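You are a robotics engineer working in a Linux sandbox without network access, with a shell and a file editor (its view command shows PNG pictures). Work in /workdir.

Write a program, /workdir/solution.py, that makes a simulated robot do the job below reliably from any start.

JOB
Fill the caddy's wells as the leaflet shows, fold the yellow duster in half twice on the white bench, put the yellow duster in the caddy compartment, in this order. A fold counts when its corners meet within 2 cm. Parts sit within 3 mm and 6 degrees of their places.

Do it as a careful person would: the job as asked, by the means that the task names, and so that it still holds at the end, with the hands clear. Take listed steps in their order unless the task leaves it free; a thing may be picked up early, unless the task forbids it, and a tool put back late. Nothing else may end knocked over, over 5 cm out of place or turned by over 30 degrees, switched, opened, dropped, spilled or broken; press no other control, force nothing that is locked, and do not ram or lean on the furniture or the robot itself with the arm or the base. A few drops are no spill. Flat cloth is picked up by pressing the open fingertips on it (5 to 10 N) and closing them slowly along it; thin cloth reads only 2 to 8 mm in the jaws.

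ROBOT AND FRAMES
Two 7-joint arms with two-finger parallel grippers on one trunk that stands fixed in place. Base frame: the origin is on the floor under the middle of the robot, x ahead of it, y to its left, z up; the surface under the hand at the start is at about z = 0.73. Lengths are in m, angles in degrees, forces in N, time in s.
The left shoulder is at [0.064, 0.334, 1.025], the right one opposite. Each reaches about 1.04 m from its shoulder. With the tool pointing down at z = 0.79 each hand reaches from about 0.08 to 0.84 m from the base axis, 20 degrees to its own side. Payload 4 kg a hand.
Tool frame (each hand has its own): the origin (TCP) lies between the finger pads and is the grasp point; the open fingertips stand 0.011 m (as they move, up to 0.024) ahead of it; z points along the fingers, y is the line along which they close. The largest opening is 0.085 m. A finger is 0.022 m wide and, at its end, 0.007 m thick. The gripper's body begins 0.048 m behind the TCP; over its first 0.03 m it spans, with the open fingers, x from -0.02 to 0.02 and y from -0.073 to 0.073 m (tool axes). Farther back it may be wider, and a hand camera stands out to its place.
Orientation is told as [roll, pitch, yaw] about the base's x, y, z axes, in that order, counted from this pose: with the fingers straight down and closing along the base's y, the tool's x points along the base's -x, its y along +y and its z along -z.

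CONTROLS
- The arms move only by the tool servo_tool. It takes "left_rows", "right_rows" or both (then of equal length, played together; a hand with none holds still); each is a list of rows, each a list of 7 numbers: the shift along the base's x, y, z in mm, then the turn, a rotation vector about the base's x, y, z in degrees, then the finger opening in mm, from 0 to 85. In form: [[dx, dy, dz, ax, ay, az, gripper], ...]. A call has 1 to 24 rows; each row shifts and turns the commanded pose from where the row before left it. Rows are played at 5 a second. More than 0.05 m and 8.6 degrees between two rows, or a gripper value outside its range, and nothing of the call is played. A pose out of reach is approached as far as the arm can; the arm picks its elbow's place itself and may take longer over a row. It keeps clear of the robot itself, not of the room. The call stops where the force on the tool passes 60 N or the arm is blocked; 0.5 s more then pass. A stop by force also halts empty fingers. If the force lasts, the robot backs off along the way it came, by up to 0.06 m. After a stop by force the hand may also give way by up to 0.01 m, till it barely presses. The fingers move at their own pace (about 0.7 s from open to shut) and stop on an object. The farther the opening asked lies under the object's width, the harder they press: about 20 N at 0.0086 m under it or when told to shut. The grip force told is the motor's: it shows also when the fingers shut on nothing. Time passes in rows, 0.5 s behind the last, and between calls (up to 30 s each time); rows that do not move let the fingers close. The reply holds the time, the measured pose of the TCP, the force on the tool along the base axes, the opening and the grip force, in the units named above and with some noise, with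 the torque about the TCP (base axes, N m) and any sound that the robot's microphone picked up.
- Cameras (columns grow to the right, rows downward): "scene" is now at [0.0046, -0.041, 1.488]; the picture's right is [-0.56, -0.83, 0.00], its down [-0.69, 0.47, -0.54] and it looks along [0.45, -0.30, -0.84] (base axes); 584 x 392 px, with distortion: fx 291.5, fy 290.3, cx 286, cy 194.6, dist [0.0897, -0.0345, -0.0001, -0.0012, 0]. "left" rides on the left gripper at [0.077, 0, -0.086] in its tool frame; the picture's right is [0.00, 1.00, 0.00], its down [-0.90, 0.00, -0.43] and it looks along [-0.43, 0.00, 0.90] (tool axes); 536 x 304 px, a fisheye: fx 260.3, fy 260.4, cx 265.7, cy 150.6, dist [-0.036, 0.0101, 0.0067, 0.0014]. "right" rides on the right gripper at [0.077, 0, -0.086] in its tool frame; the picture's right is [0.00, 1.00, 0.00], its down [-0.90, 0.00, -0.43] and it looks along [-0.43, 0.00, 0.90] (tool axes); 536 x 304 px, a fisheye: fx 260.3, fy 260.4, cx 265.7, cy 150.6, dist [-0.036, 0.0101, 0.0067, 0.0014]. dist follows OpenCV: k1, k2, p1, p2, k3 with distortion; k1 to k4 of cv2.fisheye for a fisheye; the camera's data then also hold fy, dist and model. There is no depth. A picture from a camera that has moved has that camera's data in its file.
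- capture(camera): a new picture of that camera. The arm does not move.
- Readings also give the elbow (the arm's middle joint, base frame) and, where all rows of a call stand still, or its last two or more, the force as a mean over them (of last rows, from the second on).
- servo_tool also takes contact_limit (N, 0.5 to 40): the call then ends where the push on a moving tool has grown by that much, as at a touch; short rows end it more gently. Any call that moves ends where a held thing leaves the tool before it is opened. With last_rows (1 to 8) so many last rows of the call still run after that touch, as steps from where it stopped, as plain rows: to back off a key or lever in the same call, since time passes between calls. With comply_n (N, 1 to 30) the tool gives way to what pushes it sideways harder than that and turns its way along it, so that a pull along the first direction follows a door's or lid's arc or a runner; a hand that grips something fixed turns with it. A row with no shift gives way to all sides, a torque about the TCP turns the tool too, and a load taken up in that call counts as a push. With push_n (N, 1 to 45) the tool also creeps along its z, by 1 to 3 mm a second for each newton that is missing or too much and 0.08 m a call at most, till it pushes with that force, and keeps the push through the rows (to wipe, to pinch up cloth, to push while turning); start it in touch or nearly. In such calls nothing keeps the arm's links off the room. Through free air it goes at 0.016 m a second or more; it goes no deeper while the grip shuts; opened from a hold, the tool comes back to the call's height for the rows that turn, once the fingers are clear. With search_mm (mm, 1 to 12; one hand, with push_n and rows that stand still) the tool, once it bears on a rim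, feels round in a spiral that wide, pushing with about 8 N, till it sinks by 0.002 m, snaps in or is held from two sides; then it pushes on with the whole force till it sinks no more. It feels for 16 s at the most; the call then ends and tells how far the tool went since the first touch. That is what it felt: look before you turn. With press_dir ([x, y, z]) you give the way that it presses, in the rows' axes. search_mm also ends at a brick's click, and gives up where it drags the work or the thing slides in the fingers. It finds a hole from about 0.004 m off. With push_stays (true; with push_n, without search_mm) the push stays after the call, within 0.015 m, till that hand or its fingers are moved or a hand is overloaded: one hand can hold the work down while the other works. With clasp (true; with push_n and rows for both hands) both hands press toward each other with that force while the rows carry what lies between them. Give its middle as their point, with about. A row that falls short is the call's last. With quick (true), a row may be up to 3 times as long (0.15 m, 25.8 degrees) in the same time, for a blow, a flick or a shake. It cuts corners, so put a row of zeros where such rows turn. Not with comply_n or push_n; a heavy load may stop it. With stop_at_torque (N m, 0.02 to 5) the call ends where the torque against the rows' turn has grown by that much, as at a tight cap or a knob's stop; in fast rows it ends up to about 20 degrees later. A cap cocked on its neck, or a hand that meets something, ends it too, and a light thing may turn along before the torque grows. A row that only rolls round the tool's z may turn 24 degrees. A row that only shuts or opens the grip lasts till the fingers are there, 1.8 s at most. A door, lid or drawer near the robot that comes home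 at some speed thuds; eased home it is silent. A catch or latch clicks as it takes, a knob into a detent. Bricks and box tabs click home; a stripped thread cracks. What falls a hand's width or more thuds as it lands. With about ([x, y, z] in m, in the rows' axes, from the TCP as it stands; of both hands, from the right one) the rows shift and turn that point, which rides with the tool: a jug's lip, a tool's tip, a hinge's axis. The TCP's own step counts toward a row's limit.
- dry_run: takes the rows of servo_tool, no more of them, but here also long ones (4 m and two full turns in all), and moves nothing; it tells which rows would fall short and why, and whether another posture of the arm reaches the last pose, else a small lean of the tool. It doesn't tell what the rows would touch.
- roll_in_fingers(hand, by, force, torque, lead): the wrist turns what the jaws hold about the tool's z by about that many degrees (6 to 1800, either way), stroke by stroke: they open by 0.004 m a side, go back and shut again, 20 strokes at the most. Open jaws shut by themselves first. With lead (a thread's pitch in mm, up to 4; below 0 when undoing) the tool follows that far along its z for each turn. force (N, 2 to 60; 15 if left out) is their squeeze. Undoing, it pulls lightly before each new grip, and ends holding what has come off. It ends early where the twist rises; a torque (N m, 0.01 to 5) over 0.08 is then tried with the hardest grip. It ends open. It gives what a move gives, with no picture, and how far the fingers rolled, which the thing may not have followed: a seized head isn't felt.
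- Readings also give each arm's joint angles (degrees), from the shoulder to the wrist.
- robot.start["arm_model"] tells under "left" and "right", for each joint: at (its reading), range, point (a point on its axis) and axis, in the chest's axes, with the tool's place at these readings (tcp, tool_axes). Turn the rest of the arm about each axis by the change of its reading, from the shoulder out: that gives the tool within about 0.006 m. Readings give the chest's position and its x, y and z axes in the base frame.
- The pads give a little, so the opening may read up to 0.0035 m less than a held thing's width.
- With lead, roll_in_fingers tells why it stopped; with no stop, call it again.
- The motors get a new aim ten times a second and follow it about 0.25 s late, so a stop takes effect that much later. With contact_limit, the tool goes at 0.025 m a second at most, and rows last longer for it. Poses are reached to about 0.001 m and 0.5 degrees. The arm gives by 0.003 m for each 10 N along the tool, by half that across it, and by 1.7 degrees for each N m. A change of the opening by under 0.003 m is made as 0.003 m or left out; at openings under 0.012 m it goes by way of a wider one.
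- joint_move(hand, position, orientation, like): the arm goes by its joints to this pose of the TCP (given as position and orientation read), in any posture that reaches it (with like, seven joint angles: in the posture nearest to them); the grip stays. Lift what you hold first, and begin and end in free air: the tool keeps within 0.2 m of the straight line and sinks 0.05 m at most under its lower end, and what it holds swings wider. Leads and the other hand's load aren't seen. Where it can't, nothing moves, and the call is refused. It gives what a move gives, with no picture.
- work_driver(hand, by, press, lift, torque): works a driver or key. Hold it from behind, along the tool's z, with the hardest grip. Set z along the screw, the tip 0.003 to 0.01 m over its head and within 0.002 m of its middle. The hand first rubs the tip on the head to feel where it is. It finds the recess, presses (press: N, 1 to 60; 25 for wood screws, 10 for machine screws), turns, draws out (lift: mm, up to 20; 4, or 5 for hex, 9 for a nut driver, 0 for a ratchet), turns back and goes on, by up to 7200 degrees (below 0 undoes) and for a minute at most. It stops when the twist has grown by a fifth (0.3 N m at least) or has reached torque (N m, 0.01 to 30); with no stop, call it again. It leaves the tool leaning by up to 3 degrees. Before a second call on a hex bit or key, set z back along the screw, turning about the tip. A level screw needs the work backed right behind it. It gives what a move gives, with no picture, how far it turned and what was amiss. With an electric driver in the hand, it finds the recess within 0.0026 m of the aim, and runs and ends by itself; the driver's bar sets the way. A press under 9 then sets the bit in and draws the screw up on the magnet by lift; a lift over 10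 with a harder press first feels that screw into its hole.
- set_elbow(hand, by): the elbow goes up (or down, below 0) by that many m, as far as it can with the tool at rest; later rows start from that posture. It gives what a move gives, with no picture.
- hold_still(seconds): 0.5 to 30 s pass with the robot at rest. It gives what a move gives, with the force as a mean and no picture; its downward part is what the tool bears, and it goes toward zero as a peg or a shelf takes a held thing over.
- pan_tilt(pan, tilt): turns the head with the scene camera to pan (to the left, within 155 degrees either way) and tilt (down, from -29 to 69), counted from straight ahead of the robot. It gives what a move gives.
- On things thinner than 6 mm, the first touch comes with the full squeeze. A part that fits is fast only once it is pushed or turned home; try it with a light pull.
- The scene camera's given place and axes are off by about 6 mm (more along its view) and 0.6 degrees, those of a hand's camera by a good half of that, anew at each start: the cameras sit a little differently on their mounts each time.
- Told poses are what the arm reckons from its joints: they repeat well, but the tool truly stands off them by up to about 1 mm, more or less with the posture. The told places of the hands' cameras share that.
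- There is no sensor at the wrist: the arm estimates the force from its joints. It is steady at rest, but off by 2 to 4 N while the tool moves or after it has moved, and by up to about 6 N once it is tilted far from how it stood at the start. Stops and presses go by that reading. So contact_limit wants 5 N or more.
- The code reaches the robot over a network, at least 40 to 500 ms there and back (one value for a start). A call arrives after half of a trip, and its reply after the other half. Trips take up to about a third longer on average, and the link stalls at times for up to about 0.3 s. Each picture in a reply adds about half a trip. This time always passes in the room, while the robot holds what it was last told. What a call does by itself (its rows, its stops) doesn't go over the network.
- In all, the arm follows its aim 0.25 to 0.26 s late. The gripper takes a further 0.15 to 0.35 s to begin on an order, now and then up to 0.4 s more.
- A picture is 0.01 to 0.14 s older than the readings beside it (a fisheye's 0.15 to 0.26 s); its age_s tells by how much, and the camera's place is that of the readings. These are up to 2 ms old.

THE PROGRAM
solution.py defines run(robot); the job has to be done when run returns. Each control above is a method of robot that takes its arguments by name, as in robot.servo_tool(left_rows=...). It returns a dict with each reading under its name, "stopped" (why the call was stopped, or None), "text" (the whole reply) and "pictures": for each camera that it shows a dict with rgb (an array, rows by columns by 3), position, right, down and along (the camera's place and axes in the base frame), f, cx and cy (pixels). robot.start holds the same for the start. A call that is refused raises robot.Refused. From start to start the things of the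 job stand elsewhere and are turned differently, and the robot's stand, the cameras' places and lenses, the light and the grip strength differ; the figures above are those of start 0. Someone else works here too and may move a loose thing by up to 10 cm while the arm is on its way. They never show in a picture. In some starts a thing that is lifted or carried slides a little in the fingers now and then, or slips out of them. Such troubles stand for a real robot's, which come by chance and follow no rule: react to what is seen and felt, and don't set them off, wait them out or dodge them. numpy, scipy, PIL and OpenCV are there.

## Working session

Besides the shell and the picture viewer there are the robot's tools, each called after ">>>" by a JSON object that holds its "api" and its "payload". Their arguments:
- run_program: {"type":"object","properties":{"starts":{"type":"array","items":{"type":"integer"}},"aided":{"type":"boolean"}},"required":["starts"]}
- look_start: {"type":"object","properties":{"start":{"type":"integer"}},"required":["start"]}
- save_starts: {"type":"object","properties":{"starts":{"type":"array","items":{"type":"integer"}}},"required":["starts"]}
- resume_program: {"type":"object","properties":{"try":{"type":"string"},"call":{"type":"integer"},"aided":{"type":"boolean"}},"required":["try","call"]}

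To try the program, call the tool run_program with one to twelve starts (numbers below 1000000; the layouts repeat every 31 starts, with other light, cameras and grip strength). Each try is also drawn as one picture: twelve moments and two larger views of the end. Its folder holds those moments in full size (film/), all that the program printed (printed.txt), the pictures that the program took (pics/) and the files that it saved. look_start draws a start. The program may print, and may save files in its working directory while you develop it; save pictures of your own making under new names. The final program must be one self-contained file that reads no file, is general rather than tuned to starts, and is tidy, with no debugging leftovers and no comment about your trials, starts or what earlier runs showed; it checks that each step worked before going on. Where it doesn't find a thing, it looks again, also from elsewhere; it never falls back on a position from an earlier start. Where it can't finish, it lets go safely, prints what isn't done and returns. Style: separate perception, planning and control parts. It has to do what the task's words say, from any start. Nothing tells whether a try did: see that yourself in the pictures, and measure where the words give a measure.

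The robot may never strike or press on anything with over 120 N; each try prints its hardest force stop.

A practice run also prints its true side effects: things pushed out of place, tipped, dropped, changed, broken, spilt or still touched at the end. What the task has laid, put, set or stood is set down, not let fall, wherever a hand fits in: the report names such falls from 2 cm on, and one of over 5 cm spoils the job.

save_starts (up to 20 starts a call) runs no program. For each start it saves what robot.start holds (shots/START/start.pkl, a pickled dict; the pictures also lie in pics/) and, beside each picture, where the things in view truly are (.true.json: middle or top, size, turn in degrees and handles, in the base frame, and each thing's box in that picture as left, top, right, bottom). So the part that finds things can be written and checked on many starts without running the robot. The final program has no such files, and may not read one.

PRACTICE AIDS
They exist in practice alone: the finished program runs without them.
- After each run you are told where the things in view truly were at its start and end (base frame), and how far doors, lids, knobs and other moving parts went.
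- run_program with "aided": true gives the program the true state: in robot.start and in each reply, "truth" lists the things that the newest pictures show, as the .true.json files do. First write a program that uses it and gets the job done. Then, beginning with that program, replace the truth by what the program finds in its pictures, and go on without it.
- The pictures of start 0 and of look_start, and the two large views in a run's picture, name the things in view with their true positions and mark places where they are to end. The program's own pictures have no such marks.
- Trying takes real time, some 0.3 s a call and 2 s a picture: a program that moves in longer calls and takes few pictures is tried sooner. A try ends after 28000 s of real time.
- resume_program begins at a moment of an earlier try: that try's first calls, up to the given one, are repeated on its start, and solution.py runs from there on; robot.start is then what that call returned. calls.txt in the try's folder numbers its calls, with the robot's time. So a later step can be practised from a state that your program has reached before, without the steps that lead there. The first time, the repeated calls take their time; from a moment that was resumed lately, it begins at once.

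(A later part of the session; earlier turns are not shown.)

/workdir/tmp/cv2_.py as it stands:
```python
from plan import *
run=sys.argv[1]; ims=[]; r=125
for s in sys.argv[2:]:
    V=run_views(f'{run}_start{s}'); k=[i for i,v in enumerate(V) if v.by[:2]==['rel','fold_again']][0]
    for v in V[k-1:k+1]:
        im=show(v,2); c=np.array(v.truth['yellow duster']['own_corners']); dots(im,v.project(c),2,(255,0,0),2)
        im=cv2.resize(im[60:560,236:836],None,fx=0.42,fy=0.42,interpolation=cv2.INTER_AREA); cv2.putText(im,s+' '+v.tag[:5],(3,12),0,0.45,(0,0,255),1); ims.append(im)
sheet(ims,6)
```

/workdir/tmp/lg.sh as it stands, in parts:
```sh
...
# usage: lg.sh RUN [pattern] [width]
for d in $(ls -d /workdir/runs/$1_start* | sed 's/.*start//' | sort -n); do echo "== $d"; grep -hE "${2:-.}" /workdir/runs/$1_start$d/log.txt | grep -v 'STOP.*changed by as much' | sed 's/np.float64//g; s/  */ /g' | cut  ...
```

>>> {"api": "run_program", "payload": {"starts": [0,1,9,12,2,3,5,6,10,13,24,28], "aided": true}}

```text
start 0: the program ran to its end; ended at 191 s after 111 calls; force stops 0; side effects: none; picture: runs/030_start0/film.png
truly, at the start (base frame, m): wooden caddy middle [0.359, -0.197, 0.752], turned -90.0 degrees; green wax pot middle [0.449, -0.031, 0.752], turned -7.0 degrees; orange polish bottle middle [0.666, -0.066, 0.768], turned 56.0 degrees; blue polish bottle middle [0.438, -0.352, 0.768], turned -85.0 degrees; white swab tube middle [0.556, -0.043, 0.764], turned -9.0 degrees; red buffing brush middle [0.605, -0.049, 0.766], turned -137.0 degrees; yellow duster middle [0.426, -0.558, 0.73], its own corners [[0.309, -0.417, 0.731], [0.285, -0.665, 0.731], [0.535, -0.692, 0.731], [0.559, -0.444, 0.731]], 100% lying open; white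 bench top [0.497, -0.377, 0.73], turned -90.0 degrees; caddy compartment top [0.333, -0.197, 0.745], turned -90.0 degrees; polishing project board middle [0.402, -0.197, 0.734], turned -90.0 degrees; polishing kit leaflet middle [0.686, -0.347, 0.863], turned -90.0 degrees; primer can middle [0.717, -0.677, 0.809], turned -105.0 degrees
truly, at the end (base frame, m): wooden caddy middle [0.359, -0.197, 0.752], turned -90.0 degrees; green wax pot middle [0.449, -0.031, 0.752], turned -7.0 degrees; orange polish bottle middle [0.666, -0.066, 0.768], turned 56.0 degrees; blue polish bottle middle [0.438, -0.352, 0.768], turned -85.0 degrees; white swab tube middle [0.556, -0.043, 0.764], turned -9.0 degrees; red buffing brush middle [0.605, -0.049, 0.766], turned -137.0 degrees; yellow duster middle [0.295, -0.46, 0.732], its own corners [[0.235, -0.344, 0.732], [0.234, -0.582, 0.732], [0.238, -0.581, 0.731], [0.244, -0.338, 0.731]], 53% lying open; white bench top [0.497, -0.377, 0.73], turned -90.0 degrees; caddy compartment top [0.333, -0.197, 0.745], turned -90.0 degrees; polishing project board middle [0.402, -0.197, 0.734], turned -90.0 degrees; polishing kit leaflet middle [0.686, -0.347, 0.863], turned -90.0 degrees

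start 1: the program ran to its end; ended at 210 s after 113 calls; force stops 0; side effects: none; picture: runs/030_start1/film.png
truly, at the start (base frame, m): wooden caddy middle [0.352, -0.287, 0.752], turned 88.0 degrees; green wax pot middle [0.541, -0.376, 0.752], turned 41.0 degrees; orange polish bottle middle [0.411, -0.096, 0.777], turned -179.0 degrees; blue polish bottle middle [0.642, -0.033, 0.768], turned 83.0 degrees; white swab tube middle [0.521, -0.048, 0.764], turned -32.0 degrees; red buffing brush middle [0.354, -0.093, 0.775], turned -44.0 degrees; yellow duster middle [0.419, -0.504, 0.73], its own corners [[0.291, -0.373, 0.731], [0.286, -0.622, 0.731], [0.539, -0.629, 0.731], [0.543, -0.38, 0.73]], 100% lying open; white bench top [0.497, -0.377, 0.73], turned -90.0 degrees; caddy compartment top [0.378, -0.288, 0.745], turned 88.0 degrees; polishing project board middle [0.385, -0.198, 0.734], turned -88.0 degrees; light switch rocker middle [0.784, -0.2, 1.193], turned to 7.0 degrees (shut -7.0, open 7.0); primer can middle [0.717, -0.677, 0.809], turned -105.0 degrees; polishing kit leaflet middle [0.686, -0.347, 0.863], turned -90.0 degrees; door lever middle [0.822, 0.161, 1.021], turned to -0.0 degrees (shut 0.0, open 40.0)
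truly, at the end (base frame, m): wooden caddy middle [0.352, -0.287, 0.752], turned 88.0 degrees; green wax pot middle [0.497, -0.414, 0.752], turned 28.0 degrees; orange polish bottle middle [0.411, -0.096, 0.777], turned -179.0 degrees; blue polish bottle middle [0.642, -0.033, 0.768], turned 83.0 degrees; white swab tube middle [0.521, -0.048, 0.764], turned -32.0 degrees; red buffing brush middle [0.354, -0.093, 0.775], turned -44.0 degrees; yellow duster middle [0.295, -0.547, 0.732], its own corners [[0.234, -0.429, 0.745], [0.234, -0.669, 0.732], [0.24, -0.669, 0.731], [0.243, -0.441, 0.731]], 53% lying open; white bench top [0.497, -0.377, 0.73], turned -90.0 degrees; caddy compartment top [0.378, -0.288, 0.745], turned 88.0 degrees; polishing project board middle [0.385, -0.198, 0.734], turned -88.0 degrees
truly, parts that move: light switch rocker turns from -7 (shut) to 7 (open) degrees: 7 at the start, 7 to 7 on the way, 7 at the end; door lever turns from 0 (shut) to 40 (open) degrees: -0 at the start, -0 to -0 on the way, -0 at the end

start 9: the program ran to its end; ended at 264 s after 156 calls; force stops 0; side effects: none; picture: runs/030_start9/film.png
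truly, at the start (base frame, m): wooden caddy middle [0.359, -0.147, 0.752], turned -90.0 degrees; green wax pot middle [0.631, -0.03, 0.752], turned 121.0 degrees; orange polish bottle middle [0.544, -0.193, 0.777], turned -107.0 degrees; blue polish bottle middle [0.548, -0.304, 0.768], turned 176.0 degrees; white swab tube middle [0.49, -0.303, 0.764], turned 134.0 degrees; red buffing brush middle [0.547, 0.034, 0.766], turned 18.0 degrees; yellow duster middle [0.434, -0.493, 0.73], its own corners [[0.301, -0.368, 0.731], [0.306, -0.617, 0.731], [0.558, -0.614, 0.731], [0.553, -0.365, 0.731]], 100% lying open; white bench top [0.497, -0.327, 0.73], turned -90.0 degrees; caddy compartment top [0.333, -0.147, 0.745], turned -90.0 degrees; primer can middle [0.717, -0.627, 0.809], turned -105.0 degrees; polishing project board middle [0.402, -0.147, 0.734], turned -90.0 degrees; polishing kit leaflet middle [0.686, -0.297, 0.863], turned -90.0 degrees; silicone tub middle [0.697, -0.807, 0.78], turned -76.0 degrees
truly, at the end (base frame, m): wooden caddy middle [0.359, -0.147, 0.752], turned -90.0 degrees; green wax pot middle [0.631, -0.03, 0.752], turned 121.0 degrees; orange polish bottle middle [0.544, -0.193, 0.777], turned -107.0 degrees; blue polish bottle middle [0.548, -0.304, 0.768], turned 176.0 degrees; white swab tube middle [0.49, -0.303, 0.764], turned 134.0 degrees; red buffing brush middle [0.547, 0.034, 0.766], turned 18.0 degrees; yellow duster middle [0.299, -0.495, 0.732], its own corners [[0.24, -0.371, 0.735], [0.241, -0.617, 0.732], [0.246, -0.619, 0.731], [0.248, -0.372, 0.731]], 50% lying open; white bench top [0.497, -0.327, 0.73], turned -90.0 degrees; caddy compartment top [0.333, -0.147, 0.745], turned -90.0 degrees

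start 12: the program ran to its end; ended at 237 s after 132 calls; force stops 0; side effects: none; picture: runs/030_start12/film.png
truly, at the start (base frame, m): wooden caddy middle [0.361, -0.156, 0.752], turned -86.0 degrees; green wax pot middle [0.54, -0.376, 0.752], turned 121.0 degrees; orange polish bottle middle [0.397, -0.323, 0.777], turned -166.0 degrees; blue polish bottle middle [0.558, -0.096, 0.777], turned -123.0 degrees; white swab tube middle [0.526, -0.252, 0.773], turned -177.0 degrees; red buffing brush middle [0.695, -0.056, 0.766], turned -179.0 degrees; yellow duster middle [0.418, -0.571, 0.73], its own corners [[0.281, -0.45, 0.731], [0.294, -0.699, 0.731], [0.546, -0.688, 0.731], [0.533, -0.44, 0.731]], 100% lying open; white bench top [0.497, -0.377, 0.73], turned -90.0 degrees; caddy compartment top [0.335, -0.158, 0.745], turned -86.0 degrees; polishing project board middle [0.402, -0.197, 0.734], turned -90.0 degrees; polishing kit leaflet middle [0.686, -0.347, 0.863], turned -90.0 degrees; door lever middle [0.822, 0.162, 1.021], turned to -0.0 degrees (shut 0.0, open 40.0)
truly, at the end (base frame, m): wooden caddy middle [0.361, -0.156, 0.752], turned -86.0 degrees; green wax pot middle [0.54, -0.376, 0.752], turned 121.0 degrees; orange polish bottle middle [0.397, -0.323, 0.777], turned -166.0 degrees; blue polish bottle middle [0.558, -0.096, 0.777], turned -123.0 degrees; white swab tube middle [0.526, -0.252, 0.773], turned -177.0 degrees; red buffing brush middle [0.695, -0.056, 0.766], turned -179.0 degrees; yellow duster middle [0.3, -0.477, 0.732], its own corners [[0.241, -0.352, 0.737], [0.238, -0.598, 0.731], [0.25, -0.601, 0.731], [0.245, -0.352, 0.731]], 53% lying open; white bench top [0.497, -0.377, 0.73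], turned -90.0 degrees; caddy compartment top [0.335, -0.158, 0.745], turned -86.0 degrees; polishing project board middle [0.402, -0.197, 0.734], turned -90.0 degrees; polishing kit leaflet middle [0.686, -0.347, 0.863], turned -90.0 degrees
truly, parts that move: door lever turns from 0 (shut) to 40 (open) degrees: -0 at the start, -0 to -0 on the way, -0 at the end

start 2: the program ran to its end; ended at 239 s after 143 calls; force stops 0; side effects: none; picture: runs/030_start2/film.png
truly, at the start (base frame, m): wooden caddy middle [0.429, 0.079, 0.752], turned -45.0 degrees; green wax pot middle [0.595, 0.13, 0.761], turned 44.0 degrees; orange polish bottle middle [0.691, 0.091, 0.769], turned 111.0 degrees; blue polish bottle middle [0.387, 0.252, 0.768], turned -53.0 degrees; white swab tube middle [0.528, 0.381, 0.764], turned 61.0 degrees; red buffing brush middle [0.641, 0.055, 0.766], turned 117.0 degrees; yellow duster middle [0.687, -0.095, 0.73], its own corners [[0.504, -0.093, 0.731], [0.678, -0.273, 0.731], [0.861, -0.099, 0.731], [0.688, 0.08, 0.73]], 100% lying open; white bench top [0.653, 0.049, 0.73], turned -45.0 degrees; caddy compartment top [0.41, 0.061, 0.745], turned -45.0 degrees; polishing project board middle [0.459, 0.11, 0.734], turned -45.0 degrees; polishing kit leaflet middle [0.766, 0.204, 0.863], turned -45.0 degrees; door lever middle [0.503, 0.66, 1.021], turned to -0.0 degrees (shut 0.0, open 40.0)
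truly, at the end (base frame, m): wooden caddy middle [0.429, 0.079, 0.752], turned -45.0 degrees; green wax pot middle [0.595, 0.13, 0.761], turned 44.0 degrees; orange polish bottle middle [0.691, 0.09, 0.768], turned 111.0 degrees; blue polish bottle middle [0.387, 0.252, 0.768], turned -53.0 degrees; white swab tube middle [0.528, 0.381, 0.764], turned 61.0 degrees; red buffing brush middle [0.641, 0.055, 0.766], turned 117.0 degrees; yellow duster middle [0.59, -0.169, 0.734], its own corners [[0.466, -0.141, 0.731], [0.629, -0.292, 0.731], [0.641, -0.291, 0.731], [0.471, -0.132, 0.731]], 48% lying open; white bench top [0.653, 0.049, 0.73], turned -45.0 degrees; caddy compartment top [0.41, 0.061, 0.745], turned -45.0 degrees; door lever middle [0.503, 0.66, 1.021], turned to -0.0 degrees (shut 0.0, open 40.0); polishing project board middle [0.459, 0.11, 0.734], turned -45.0 degrees; light switch rocker middle [0.731, 0.377, 1.193], turned to 7.0 degrees (shut -7.0, open 7.0)
truly, parts that move: door lever turns from 0 (shut) to 40 (open) degrees: -0 at the start, -0 to -0 on the way, -0 at the end; light switch rocker turns from -7 (shut) to 7 (open) degrees: 7 at the start, 7 to 7 on the way, 7 at the end

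start 3: the program ran to its end; ended at 329 s after 174 calls; force stops 0; side effects: none; picture: runs/030_start3/film.png
truly, at the start (base frame, m): wooden caddy middle [0.499, 0.15, 0.752], turned -45.0 degrees; green wax pot middle [0.642, 0.446, 0.752], turned -157.0 degrees; orange polish bottle middle [0.726, 0.141, 0.768], turned 148.0 degrees; blue polish bottle middle [0.539, 0.412, 0.768], turned 24.0 degrees; white swab tube middle [0.697, 0.222, 0.773], turned -72.0 degrees; red buffing brush middle [0.6, 0.298, 0.775], turned -128.0 degrees; yellow duster middle [0.758, -0.025, 0.73], its own corners [[0.575, -0.023, 0.731], [0.749, -0.202, 0.731], [0.932, -0.029, 0.731], [0.758, 0.151, 0.731]], 100% lying open; white bench top [0.724, 0.12, 0.73], turned -45.0 degrees; caddy compartment top [0.481, 0.132, 0.745], turned -45.0 degrees; polishing project board middle [0.53, 0.18, 0.734], turned -45.0 degrees; light switch rocker middle [0.802, 0.448, 1.193], turned to 7.0 degrees (shut -7.0, open 7.0); polishing kit leaflet middle [0.836, 0.275, 0.863], turned -45.0 degrees; door lever middle [0.573, 0.731, 1.021], turned to -0.0 degrees (shut 0.0, open 40.0)
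truly, at the end (base frame, m): wooden caddy middle [0.499, 0.15, 0.752], turned -45.0 degrees; green wax pot middle [0.642, 0.446, 0.752], turned -157.0 degrees; orange polish bottle middle [0.726, 0.141, 0.768], turned 148.0 degrees; blue polish bottle middle [0.539, 0.412, 0.768], turned 24.0 degrees; white swab tube middle [0.697, 0.222, 0.773], turned -72.0 degrees; red buffing brush middle [0.6, 0.298, 0.775], turned -128.0 degrees; yellow duster middle [0.674, -0.205, 0.735], its own corners [[0.688, -0.296, 0.741], [0.678, -0.285, 0.731], [0.687, -0.283, 0.73], [0.668, -0.274, 0.733]], 28% lying open; white bench top [0.724, 0.12, 0.73], turned -45.0 degrees; caddy compartment top [0.481, 0.132, 0.745], turned -45.0 degrees; door middle [0.369, 0.935, 0.999], turned to 0.0 degrees (shut 0.0, open 100.0); door lever middle [0.573, 0.731, 1.021], turned to -0.0 degrees (shut 0.0, open 40.0)
truly, parts that move: light switch rocker turns from -7 (shut) to 7 (open) degrees: 7 at the start, 7 to 7 on the way, 7 at the end; door lever turns from 0 (shut) to 40 (open) degrees: -0 at the start, -0 to -0 on the way, -0 at the end; door turns from 0 (shut) to 100 (open) degrees: 0 at the start, 0 to 0 on the way, 0 at the end

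start 5: the program ran to its end; ended at 312 s after 180 calls; force stops 0; side effects: none; picture: runs/030_start5/film.png
truly, at the start (base frame, m): wooden caddy middle [0.524, -0.027, 0.752], turned 52.0 degrees; green wax pot middle [0.4, 0.176, 0.761], turned -137.0 degrees; orange polish bottle middle [0.674, 0.102, 0.777], turned -123.0 degrees; blue polish bottle middle [0.454, 0.232, 0.777], turned -1.0 degrees; white swab tube middle [0.554, 0.341, 0.764], turned 157.0 degrees; red buffing brush middle [0.437, 0.125, 0.775], turned -113.0 degrees; yellow duster middle [0.723, -0.131, 0.73], its own corners [[0.54, -0.129, 0.731], [0.713, -0.308, 0.731], [0.897, -0.135, 0.731], [0.723, 0.045, 0.731]], 100% lying open; white bench top [0.689, 0.014, 0.73], turned -45.0 degrees; caddy compartment top [0.545, -0.043, 0.745], turned 52.0 degrees; light switch rocker middle [0.766, 0.342, 1.193], turned to 7.0 degrees (shut -7.0, open 7.0); polishing project board middle [0.479, 0.078, 0.734], turned -46.0 degrees; polishing kit leaflet middle [0.801, 0.169, 0.863], turned -45.0 degrees; door lever middle [0.538, 0.625, 1.021], turned to -0.0 degrees (shut 0.0, open 40.0)
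truly, at the end (base frame, m): wooden caddy middle [0.524, -0.027, 0.752], turned 52.0 degrees; green wax pot middle [0.4, 0.176, 0.761], turned -137.0 degrees; orange polish bottle middle [0.674, 0.102, 0.777], turned -123.0 degrees; blue polish bottle middle [0.454, 0.232, 0.777], turned -1.0 degrees; white swab tube middle [0.554, 0.341, 0.764], turned 157.0 degrees; red buffing brush middle [0.437, 0.125, 0.775], turned -113.0 degrees; yellow duster middle [0.699, -0.374, 0.733], its own corners [[0.713, -0.461, 0.74], [0.708, -0.457, 0.724], [0.712, -0.452, 0.721], [0.699, -0.431, 0.744]], 26% lying open; white bench top [0.689, 0.014, 0.73], turned -45.0 degrees; caddy compartment top [0.545, -0.043, 0.745], turned 52.0 degrees; door lever middle [0.538, 0.625, 1.021], turned to -0.0 degrees (shut 0.0, open 40.0); primer can middle [1.056, -0.042, 0.809], turned -60.0 degrees; polishing project board middle [0.479, 0.078, 0.734], turned -46.0 degrees; light switch rocker middle [0.766, 0.342, 1.193], turned to 7.0 degrees (shut -7.0, open 7.0); silicone tub middle [1.17, -0.184, 0.78], turned -31.0 degrees; door middle [0.334, 0.829, 0.999], turned to 0.0 degrees (shut 0.0, open 100.0)
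truly, parts that move: light switch rocker turns from -7 (shut) to 7 (open) degrees: 7 at the start, 7 to 7 on the way, 7 at the end; door lever turns from 0 (shut) to 40 (open) degrees: -0 at the start, -0 to -0 on the way, -0 at the end; door turns from 0 (shut) to 100 (open) degrees: 0 at the start, 0 to 0 on the way, 0 at the end

start 6: the program ran to its end; ended at 238 s after 137 calls; force stops 0; side effects: none; picture: runs/030_start6/film.png
truly, at the start (base frame, m): wooden caddy middle [0.395, 0.069, 0.752], turned -139.0 degrees; green wax pot middle [0.518, 0.237, 0.761], turned -45.0 degrees; orange polish bottle middle [0.68, 0.077, 0.744], turned 38.0 degrees; blue polish bottle middle [0.637, 0.041, 0.768], turned -30.0 degrees; white swab tube middle [0.513, 0.354, 0.764], turned 151.0 degrees; red buffing brush middle [0.574, 0.421, 0.766], turned 15.0 degrees; yellow duster middle [0.696, -0.146, 0.73], its own corners [[0.514, -0.165, 0.731], [0.707, -0.323, 0.731], [0.869, -0.13, 0.731], [0.676, 0.027, 0.731]], 100% lying open; white bench top [0.653, 0.049, 0.73], turned -45.0 degrees; caddy compartment top [0.378, 0.089, 0.745], turned -139.0 degrees; polishing project board middle [0.459, 0.11, 0.734], turned -45.0 degrees; polishing kit leaflet middle [0.766, 0.204, 0.863], turned -45.0 degrees; door lever middle [0.503, 0.66, 1.021], turned to -0.0 degrees (shut 0.0, open 40.0)
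truly, at the end (base frame, m): wooden caddy middle [0.395, 0.069, 0.752], turned -139.0 degrees; green wax pot middle [0.518, 0.237, 0.761], turned -45.0 degrees; orange polish bottle middle [0.68, 0.077, 0.744], turned 38.0 degrees; blue polish bottle middle [0.637, 0.041, 0.768], turned -30.0 degrees; white swab tube middle [0.513, 0.354, 0.764], turned 151.0 degrees; red buffing brush middle [0.574, 0.421, 0.766], turned 15.0 degrees; yellow duster middle [0.632, -0.213, 0.732], its own corners [[0.501, -0.168, 0.731], [0.678, -0.341, 0.732], [0.682, -0.336, 0.731], [0.514, -0.164, 0.734]], 52% lying open; white bench top [0.653, 0.049, 0.73], turned -45.0 degrees; caddy compartment top [0.378, 0.089, 0.745], turned -139.0 degrees; door lever middle [0.503, 0.66, 1.021], turned to -0.0 degrees (shut 0.0, open 40.0); polishing project board middle [0.459, 0.11, 0.734], turned -45.0 degrees; light switch rocker middle [0.731, 0.377, 1.193], turned to 7.0 degrees (shut -7.0, open 7.0)
truly, parts that move: door lever turns from 0 (shut) to 40 (open) degrees: -0 at the start, -0 to -0 on the way, -0 at the end; light switch rocker turns from -7 (shut) to 7 (open) degrees: 7 at the start, 7 to 7 on the way, 7 at the end

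start 10: the program ran to its end; ended at 258 s after 143 calls; force stops 0; side effects: none; picture: runs/030_start10/film.png
truly, at the start (base frame, m): wooden caddy middle [0.483, 0.09, 0.752], turned 137.0 degrees; green wax pot middle [0.581, 0.247, 0.761], turned 18.0 degrees; orange polish bottle middle [0.729, 0.122, 0.768], turned -156.0 degrees; blue polish bottle middle [0.477, 0.358, 0.768], turned -59.0 degrees; white swab tube middle [0.554, 0.303, 0.773], turned 163.0 degrees; red buffing brush middle [0.559, 0.419, 0.766], turned 62.0 degrees; yellow duster middle [0.732, -0.137, 0.73], its own corners [[0.549, -0.132, 0.731], [0.719, -0.314, 0.731], [0.905, -0.144, 0.731], [0.735, 0.038, 0.731]], 100% lying open; white bench top [0.689, 0.085, 0.73], turned -45.0 degrees; caddy compartment top [0.501, 0.109, 0.745], turned 137.0 degrees; polishing project board middle [0.494, 0.145, 0.734], turned -45.0 degrees; light switch rocker middle [0.766, 0.413, 1.193], turned to 7.0 degrees (shut -7.0, open 7.0); polishing kit leaflet middle [0.801, 0.239, 0.863], turned -45.0 degrees
truly, at the end (base frame, m): wooden caddy middle [0.483, 0.09, 0.752], turned 137.0 degrees; green wax pot middle [0.581, 0.247, 0.761], turned 18.0 degrees; orange polish bottle middle [0.729, 0.122, 0.768], turned -156.0 degrees; blue polish bottle middle [0.477, 0.358, 0.768], turned -59.0 degrees; white swab tube middle [0.554, 0.303, 0.773], turned 163.0 degrees; red buffing brush middle [0.559, 0.419, 0.766], turned 62.0 degrees; yellow duster middle [0.681, -0.182, 0.732], its own corners [[0.555, -0.144, 0.744], [0.721, -0.311, 0.731], [0.736, -0.302, 0.731], [0.568, -0.14, 0.739]], 52% lying open; white bench top [0.689, 0.085, 0.73], turned -45.0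 degrees; caddy compartment top [0.501, 0.109, 0.745], turned 137.0 degrees; door middle [0.334, 0.899, 0.999], turned to 0.0 degrees (shut 0.0, open 100.0); door lever middle [0.538, 0.695, 1.021], turned to -0.0 degrees (shut 0.0, open 40.0)
truly, parts that move: light switch rocker turns from -7 (shut) to 7 (open) degrees: 7 at the start, 7 to 7 on the way, 7 at the end; door turns from 0 (shut) to 100 (open) degrees: 0 at the start, 0 to 0 on the way, 0 at the end; door lever turns from 0 (shut) to 40 (open) degrees: -0 at the start, -0 to -0 on the way, -0 at the end

start 13: the program ran to its end; ended at 245 s after 143 calls; force stops 0; side effects: none; picture: runs/030_start13/film.png
truly, at the start (base frame, m): wooden caddy middle [0.457, -0.042, 0.752], turned -37.0 degrees; green wax pot middle [0.618, 0.072, 0.761], turned 21.0 degrees; orange polish bottle middle [0.717, 0.004, 0.768], turned -50.0 degrees; blue polish bottle middle [0.511, 0.173, 0.777], turned -45.0 degrees; white swab tube middle [0.524, 0.262, 0.764], turned -98.0 degrees; red buffing brush middle [0.609, 0.258, 0.766], turned -169.0 degrees; yellow duster middle [0.74, -0.233, 0.73], its own corners [[0.558, -0.212, 0.731], [0.712, -0.408, 0.731], [0.912, -0.254, 0.731], [0.758, -0.058, 0.731]], 100% lying open; white bench top [0.689, -0.057, 0.73], turned -45.0 degrees; caddy compartment top [0.441, -0.063, 0.745], turned -37.0 degrees; polishing project board middle [0.494, 0.004, 0.734], turned -45.0 degrees; door lever middle [0.538, 0.554, 1.021], turned to -0.0 degrees (shut 0.0, open 40.0); polishing kit leaflet middle [0.801, 0.098, 0.863], turned -45.0 degrees
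truly, at the end (base frame, m): wooden caddy middle [0.457, -0.042, 0.752], turned -37.0 degrees; green wax pot middle [0.618, 0.072, 0.761], turned 21.0 degrees; orange polish bottle middle [0.717, 0.004, 0.768], turned -50.0 degrees; blue polish bottle middle [0.511, 0.173, 0.777], turned -45.0 degrees; white swab tube middle [0.524, 0.262, 0.764], turned -98.0 degrees; red buffing brush middle [0.609, 0.258, 0.766], turned -169.0 degrees; yellow duster middle [0.659, -0.313, 0.732], its own corners [[0.525, -0.258, 0.731], [0.694, -0.439, 0.731], [0.712, -0.438, 0.731], [0.54, -0.267, 0.731]], 52% lying open; white bench top [0.689, -0.057, 0.73], turned -45.0 degrees; caddy compartment top [0.441, -0.063, 0.745], turned -37.0 degrees; door lever middle [0.538, 0.554, 1.021], turned to -0.0 degrees (shut 0.0, open 40.0); polishing project board middle [0.494, 0.004, 0.734], turned -45.0 degrees; light switch rocker middle [0.766, 0.271, 1.193], turned to 7.0 degrees (shut -7.0, open 7.0)
truly, parts that move: door lever turns from 0 (shut) to 40 (open) degrees: -0 at the start, -0 to -0 on the way, -0 at the end; light switch rocker turns from -7 (shut) to 7 (open) degrees: 7 at the start, 7 to 7 on the way, 7 at the end

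start 24: the program ran to its end; ended at 268 s after 159 calls; force stops 0; side effects: none; picture: runs/030_start24/film.png
truly, at the start (base frame, m): wooden caddy middle [0.407, 0.102, 0.752], turned -139.0 degrees; green wax pot middle [0.55, 0.368, 0.752], turned 159.0 degrees; orange polish bottle middle [0.668, 0.1, 0.768], turned -33.0 degrees; blue polish bottle middle [0.476, 0.279, 0.777], turned -45.0 degrees; white swab tube middle [0.596, 0.066, 0.773], turned -96.0 degrees; red buffing brush middle [0.558, 0.197, 0.775], turned -45.0 degrees; yellow duster middle [0.732, -0.14, 0.73], its own corners [[0.55, -0.158, 0.731], [0.742, -0.317, 0.731], [0.905, -0.125, 0.731], [0.713, 0.034, 0.731]], 100% lying open; white bench top [0.653, 0.049, 0.73], turned -45.0 degrees; caddy compartment top [0.39, 0.121, 0.745], turned -139.0 degrees; polishing project board middle [0.459, 0.11, 0.734], turned -45.0 degrees; polishing kit leaflet middle [0.766, 0.204, 0.863], turned -45.0 degrees; door lever middle [0.503, 0.66, 1.021], turned to -0.0 degrees (shut 0.0, open 40.0)
truly, at the end (base frame, m): wooden caddy middle [0.407, 0.102, 0.752], turned -139.0 degrees; green wax pot middle [0.55, 0.368, 0.752], turned 159.0 degrees; orange polish bottle middle [0.668, 0.1, 0.768], turned -33.0 degrees; blue polish bottle middle [0.476, 0.279, 0.777], turned -45.0 degrees; white swab tube middle [0.596, 0.066, 0.773], turned -96.0 degrees; red buffing brush middle [0.558, 0.197, 0.775], turned -45.0 degrees; yellow duster middle [0.665, -0.249, 0.735], its own corners [[0.684, -0.336, 0.733], [0.663, -0.334, 0.732], [0.665, -0.33, 0.731], [0.684, -0.321, 0.737]], 28% lying open; white bench top [0.653, 0.049, 0.73], turned -45.0 degrees;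 caddy compartment top [0.39, 0.121, 0.745], turned -139.0 degrees; door lever middle [0.503, 0.66, 1.021], turned to -0.0 degrees (shut 0.0, open 40.0); polishing project board middle [0.459, 0.11, 0.734], turned -45.0 degrees; primer can middle [1.021, -0.007, 0.809], turned -60.0 degrees
truly, parts that move: door lever turns from 0 (shut) to 40 (open) degrees: -0 at the start, -0 to -0 on the way, -0 at the end

start 28: the program ran to its end; ended at 365 s after 186 calls; force stops 0; side effects: none; picture: runs/030_start28/film.png
truly, at the start (base frame, m): wooden caddy middle [0.418, 0.131, 0.752], turned -135.0 degrees; green wax pot middle [0.509, 0.294, 0.761], turned 111.0 degrees; orange polish bottle middle [0.558, 0.24, 0.777], turned -136.0 degrees; blue polish bottle middle [0.447, 0.354, 0.777], turned -46.0 degrees; white swab tube middle [0.526, 0.382, 0.764], turned 10.0 degrees; red buffing brush middle [0.638, 0.127, 0.766], turned -71.0 degrees; yellow duster middle [0.687, -0.025, 0.73], its own corners [[0.504, -0.023, 0.731], [0.678, -0.202, 0.731], [0.861, -0.029, 0.731], [0.688, 0.151, 0.731]], 100% lying open; white bench top [0.653, 0.12, 0.73], turned -45.0 degrees; caddy compartment top [0.399, 0.15, 0.745], turned -135.0 degrees; polishing kit leaflet middle [0.766, 0.275, 0.863], turned -45.0 degrees; light switch rocker middle [0.731, 0.448, 1.193], turned to 7.0 degrees (shut -7.0, open 7.0); polishing project board middle [0.428, 0.184, 0.734], turned -46.0 degrees; door lever middle [0.503, 0.731, 1.021], turned to -0.0 degrees (shut 0.0, open 40.0)
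truly, at the end (base frame, m): wooden caddy middle [0.418, 0.131, 0.752], turned -135.0 degrees; green wax pot middle [0.509, 0.294, 0.761], turned 111.0 degrees; orange polish bottle middle [0.558, 0.24, 0.777], turned -136.0 degrees; blue polish bottle middle [0.447, 0.354, 0.777], turned -46.0 degrees; white swab tube middle [0.526, 0.382, 0.764], turned 10.0 degrees; red buffing brush middle [0.638, 0.127, 0.766], turned -71.0 degrees; yellow duster middle [0.632, -0.148, 0.736], its own corners [[0.668, -0.241, 0.743], [0.633, -0.237, 0.731], [0.656, -0.238, 0.731], [0.532, -0.15, 0.731]], 35% lying open; white bench top [0.653, 0.12, 0.73], turned -45.0 degrees; caddy compartment top [0.399, 0.15, 0.745], turned -135.0 degrees; door middle [0.298, 0.935, 0.999], turned to 0.0 degrees (shut 0.0, open 100.0); door lever middle [0.503, 0.731, 1.021], turned to -0.0 degrees (shut 0.0, open 40.0); primer can middle [1.021, 0.064, 0.809], turned -60.0 degrees
truly, parts that move: light switch rocker turns from -7 (shut) to 7 (open) degrees: 7 at the start, 7 to 7 on the way, 7 at the end; door lever turns from 0 (shut) to 40 (open) degrees: -0 at the start, -0 to -0 on the way, -0 at the end; door turns from 0 (shut) to 100 (open) degrees: 0 at the start, 0 to 0 on the way, 0 at the end
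```

```bash
cd /workdir; for s in 0 1 9 12 2 3 5 6 10 13 24 28; do f=runs/030_start$s/log.txt; echo "== $s $(grep VAR $f | cut -c12-)"; sed -n '/REL fold1/,$p' $f | grep -E "REL (fold|pinched2|wiped|pushed|clamped|end)|PRESS|FIRM|SETB|EXC|DRY|SHORT|FACES|PUSHED" | sed 's/np.float64//g; s/  */ /g; s/^ *[0-9.]* //; s/REL //; s/top.*//' | cut -c1-170 | tr '\n' '|' | sed 's/|pinched2/ /g; s/|FIRM/ F/g; s/|PRESS/\n  P/g'; echo; done
```

```text
== 0 (0.003, 0.0012, True, (0.2,), -0.002)
fold1 (-266 -4 1) (-261 -254 2) (-258 -249 1) (-258 -7 1) max 250 
  P [((-3.5), (7.5), (0.1), (-0.06))] F [1.9]  (-260 -26 4) (-262 -256 2) (-258 -254 1) (-251 -18 1) max 238 |SETBACK the duster's end is out of reach|EXC Traceback (most recent call last): | File "solution.py", line 2372, in run | try: (globals().get('run2') or _run)(_Spy(robot)) | ~~~~~~~~~~~~~~~~~~~~~~~~~~~~~~~^^^^^^|
== 1 (0.003, 0.0006, True, (0.2,), -0.003)
fold1 (-266 -79 1) (-264 -329 1) (-258 -327 1) (-259 -82 1) max 250 
  P [((-4.2), (8.1), (0.14), (0.26))] F [2.0]  (-258 -108 22) (-264 -326 2) (-257 -327 1) (-250 -119 0) max 220 |SETBACK the duster's end is out of reach|EXC Traceback (most recent call last): | File "solution.py", line 2372, in run | try: (globals().get('run2') or _run)(_Spy(robot)) | ~~~~~~~~~~~~~~~~~~~~~~~~~~~~~~~^^^^^^|
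== 9 (0.003, 0.0012, False, (0.2,), -0.003)
fold1 (-264 -49 1) (-263 -298 2) (-260 -295 1) (-256 -52 1) max 249 
  P [((-3.5), (8.8), (-0.23), (0.03))] F [2.4]  (-256 -68 5) (-261 -301 2) (-257 -300 1) (-251 -63 1) max 238 
  P [((-3.5), (7.4), (0.05), (0.32))] F [2.0]  (-256 -72 3) (-261 -308 2) (-255 -309 1) (-248 -67 1) max 242 
  P [((-3.6), (7.7), (-0.02), (0.13))] F [2.4]  (-256 -68 1) (-256 -290 2) (-251 -291 1) (-241 -58 1) max 233 |SETBACK only one layer was pinched|EXC Traceback (most recent call last): | File "solution.py", line 2372, in run | try: (globals().get('run2') or _run)(_Spy(robot)) | ~~~~~~~~~~~~~~~~~~~~~~~~~~~~~~~^^^^^^|
== 12 (0.003, 0.0006, False, (), -0.002)
fold1 (-265 -6 2) (-262 -256 1) (-247 -259 1) (-259 -11 1) max 254 
  P [((-4.1), (8.8), (0.14), (0.25))] F [2.4]  (-253 -23 5) (-258 -258 1) (-245 -261 1) (-250 -15 1) max 246 
  P [((-4.1), (7.0), (-0.06), (0.16))] F [2.4]  (-253 -5 5) (-258 -237 1) (-246 -239 1) (-246 5 1) max 244 |SETBACK the duster's end is out of reach|EXC Traceback (most recent call last): | File "solution.py", line 2372, in run | try: (globals().get('run2') or _run)(_Spy(robot)) | ~~~~~~~~~~~~~~~~~~~~~~~~~~~~~~~^^^^^^|
== 2 (0.003, 0.0012, True, (0.2,), -0.003)
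fold1 (-264 -11 1) (-264 -261 2) (-259 -257 1) (-257 -12 1) max 250 
  P [((-3.7), (7.2), (0.06), (0.14))] F [2.3]  (-252 -23 10) (-260 -260 2) (-256 -259 1) (-238 -23 1) max 238 
  P [((-3.7), (7.0), (0.18), (0.14))] F [2.0]  (-252 -24 1) (-261 -262 2) (-255 -264 1) (-252 -40 6) max 240 
  P [((-3.7), (8.3), (-0.14), (0.24))] F [2.9]  (-255 -4 9) (-258 -224 1) (-250 -233 1) (-245 -5 8) max 229 |SETBACK only one layer was pinched|EXC Traceback (most recent call last): | File "solution.py", line 2372, in run | try: (globals().get('run2') or _run)(_Spy(robot)) | ~~~~~~~~~~~~~~~~~~~~~~~~~~~~~~~^^^^^^|
== 3 (0.003, 0.0006, True, (0.2,), -0.002)
fold1 (-265 2 1) (-263 -247 2) (-259 -246 1) (-256 -1 1) max 250 
  P [((-3.1), (7.7), (-0.16), (0.36))] F [2.3]  (-250 -6 4) (-263 -246 2) (-257 -250 1) (-250 -16 1) max 244 
  P [((-3.3), (7.7), (0.16), (0.26))] F [3.6]  (-250 -10 10) (-262 -243 2) (-255 -248 1) (-236 -10 1) max 239 |fold2 (-261 -254 19) (-260 -242 1) (-253 -247 1) (-256 -226 5) max 31 
  P [((-2.3), (6.2), (-0.02), (0.04))]|wiped (-262 -255 11) (-260 -240 1) (-253 -246 1) (-257 -225 4) max 32 |PUSHED 8 72 [-0.1 0.6 0.7]|pushed (-309 -269 11) (-309 -254 1) (-301 -260 1) (-308 -239 4) max 31 |PUSHED 8 16 [-0.2 -0.6 -1.2]|pushed (-320 -269 11) (-319 -254 1) (-311 -259 0) (-318 -239 3) max 31 |SETBACK the folded duster could not be pushed to the bench's edge|EXC Traceback (most recent call last): | File "solution.py", line 2372, in run | try: (globals().get('run2') or _run)(_Spy(robot)) | ~~~~~~~~~~~~~~~~~~~~~~~~~~~~~~~^^^^^^|
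== 5 (0.003, 0.0012, False, (0.2,), -0.002)
fold1 (-264 -83 1) (-262 -333 2) (-257 -331 1) (-257 -86 1) max 250 
  P [((-3.6), (8.0), (-0.2), (0.14))] F [2.8]  (-249 -96 10) (-262 -332 2) (-257 -332 1) (-234 -95 1) max 238 
  P [((-3.5), (7.7), (-0.33), (0.24))] F [3.6]  (-257 -108 9) (-261 -336 2) (-255 -337 1) (-238 -100 1) max 238 |fold2 (-257 -340 18) (-261 -339 1) (-255 -339 1) (-238 -316 32) max 45 
  P [((-2.7), (6.1), (-0.18), (0.0))]|wiped (-257 -346 9) (-260 -338 2) (-255 -338 1) (-241 -316 15) max 34 |PUSHED 10 73 [ 0.7 -0.1 -0.5]|pushed (-309 -353 9) (-312 -346 2) (-307 -345 1) (-295 -322 15) max 35 |PUSHED 10 16 [ 1.3 -0.8 -0.1]|pushed (-319 -353 10) (-320 -346 -6) (-313 -346 -9) (-308 -322 14) max 34 |SETBACK the folded duster could not be pushed to the bench's edge|EXC Traceback (most recent call last): | File "solution.py", line 2372, in run | try: (globals().get('run2') or _run)(_Spy(robot)) | ~~~~~~~~~~~~~~~~~~~~~~~~~~~~~~~^^^^^^|
== 6 (0.003, 0.0006, False, (0.2,), -0.003)
fold1 (-266 -44 1) (-263 -294 1) (-256 -291 1) (-259 -48 1) max 250 
  P [((-3.2), (7.9), (0.23), (0.46))] F [2.9]  (-244 -57 26) (-263 -293 1) (-257 -292 1) (-233 -64 19) max 238 
  P [((-3.1), (7.3), (0.36), (0.36))] F [2.9]  (-250 -57 29) (-260 -293 2) (-253 -291 1) (-237 -66 20) max 237 
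  P [((-3.3), (7.4), (0.14), (0.26))] F [2.9]  (-250 -61 31) (-260 -295 2) (-254 -293 1) (-237 -70 23) max 236 |SETBACK only one layer was pinched|EXC Traceback (most recent call last): | File "solution.py", line 2372, in run | try: (globals().get('run2') or _run)(_Spy(robot)) | ~~~~~~~~~~~~~~~~~~~~~~~~~~~~~~~^^^^^^|
== 10 (0.007, 0.0012, True, (), -0.002)
fold1 (-267 -39 1) (-253 -288 1) (-235 -291 1) (-259 -42 1) max 254 
  P [((-3.4), (8.6), (0.11), (0.05))] F [2.9]  (-250 -59 28) (-255 -287 1) (-238 -288 1) (-240 -66 19) max 232 
  P [((-3.4), (7.9), (-0.07), (0.14))] F [2.9]  (-252 -68 19) (-257 -290 1) (-240 -293 1) (-242 -78 17) max 226 
  P [((-3.3), (8.9), (-0.22), (0.14))] F [2.9]  (-247 -80 26) (-257 -297 1) (-240 -301 1) (-240 -91 17) max 223 |SETBACK only one layer was pinched|EXC Traceback (most recent call last): | File "solution.py", line 2372, in run | try: (globals().get('run2') or _run)(_Spy(robot)) | ~~~~~~~~~~~~~~~~~~~~~~~~~~~~~~~^^^^^^|
== 13 (0.003, 0.0018, True, (0.2,), -0.003)
fold1 (-266 -14 1) (-263 -264 2) (-259 -262 1) (-258 -16 1) max 250 
  P [((-3.3), (8.7), (-0.06), (-0.36))] F [2.5]  (-255 -24 3) (-262 -269 2) (-256 -270 1) (-251 -35 1) max 246 
  P [((-3.3), (7.9), (-0.15), (-0.07))] F [2.0]  (-250 -30 6) (-265 -269 1) (-255 -279 1) (-248 -37 1) max 249 
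  P [((-3.2), (8.2), (-0.2), (-0.07))] F [2.5]  (-253 -34 3) (-267 -274 1) (-253 -286 1) (-252 -49 1) max 252 |SETBACK only one layer was pinched|EXC Traceback (most recent call last): | File "solution.py", line 2372, in run | try: (globals().get('run2') or _run)(_Spy(robot)) | ~~~~~~~~~~~~~~~~~~~~~~~~~~~~~~~^^^^^^|
== 24 (0.003, 0.0012, True, (0.3,), -0.003)
fold1 (-264 -25 1) (-264 -275 1) (-260 -271 1) (-254 -26 1) max 250 
  P [((-3.6), (8.5), (-0.04), (0.05))] F [3.1]  (-246 -44 31) (-265 -272 2) (-261 -271 1) (-237 -49 19) max 231 |fold2 (-250 -293 8) (-264 -278 2) (-260 -275 1) (-241 -271 16) max 28 
  P [((-3.0), (5.9), (0.1), (-0.08))]|wiped (-250 -294 3) (-264 -278 2) (-260 -276 1) (-240 -284 7) max 25 |SETBACK the folded duster could not be pushed to the bench's edge|EXC Traceback (most recent call last): | File "solution.py", line 2372, in run | try: (globals().get('run2') or _run)(_Spy(robot)) | ~~~~~~~~~~~~~~~~~~~~~~~~~~~~~~~^^^^^^|
== 28 (0.007, 0.0018, True, (), -0.002)
fold1 (-262 8 1) (-264 -241 1) (-258 -238 1) (-254 6 1) max 250 
  P [((-3.0), (8.0), (-0.18), (-0.17))] F [2.0]  (-250 -5 2) (-263 -242 2) (-257 -243 1) (-240 -7 1) max 238 
  P [((-3.1), (8.4), (-0.44), (-0.07))] F [2.0]  (-254 -16 3) (-264 -248 1) (-252 -255 1) (-245 -15 1) max 241 
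  P [((-3.0), (8.4), (0.03), (-0.17))] F [3.1]  (-253 -13 1) (-266 -240 1) (-251 -255 1) (-253 -25 1) max 243 |fold2 (-245 -266 13) (-267 -238 1) (-251 -255 1) (-276 -105 1) max 164 |SETBACK the folded duster could not be pushed to the bench's edge|EXC Traceback (most recent call last): | File "solution.py", line 2372, in run | try: (globals().get('run2') or _run)(_Spy(robot)) | ~~~~~~~~~~~~~~~~~~~~~~~~~~~~~~~^^^^^^|
```

```bash
cd /workdir
sed -i 's/im\[60:560,236:836\]/im[60:560,200:800]/' tmp/cv2_.py; python3 tmp/cv2_.py 030 0 1 9 12 2 3 5 6 10 13 24 28
```

```text
(no output)
```

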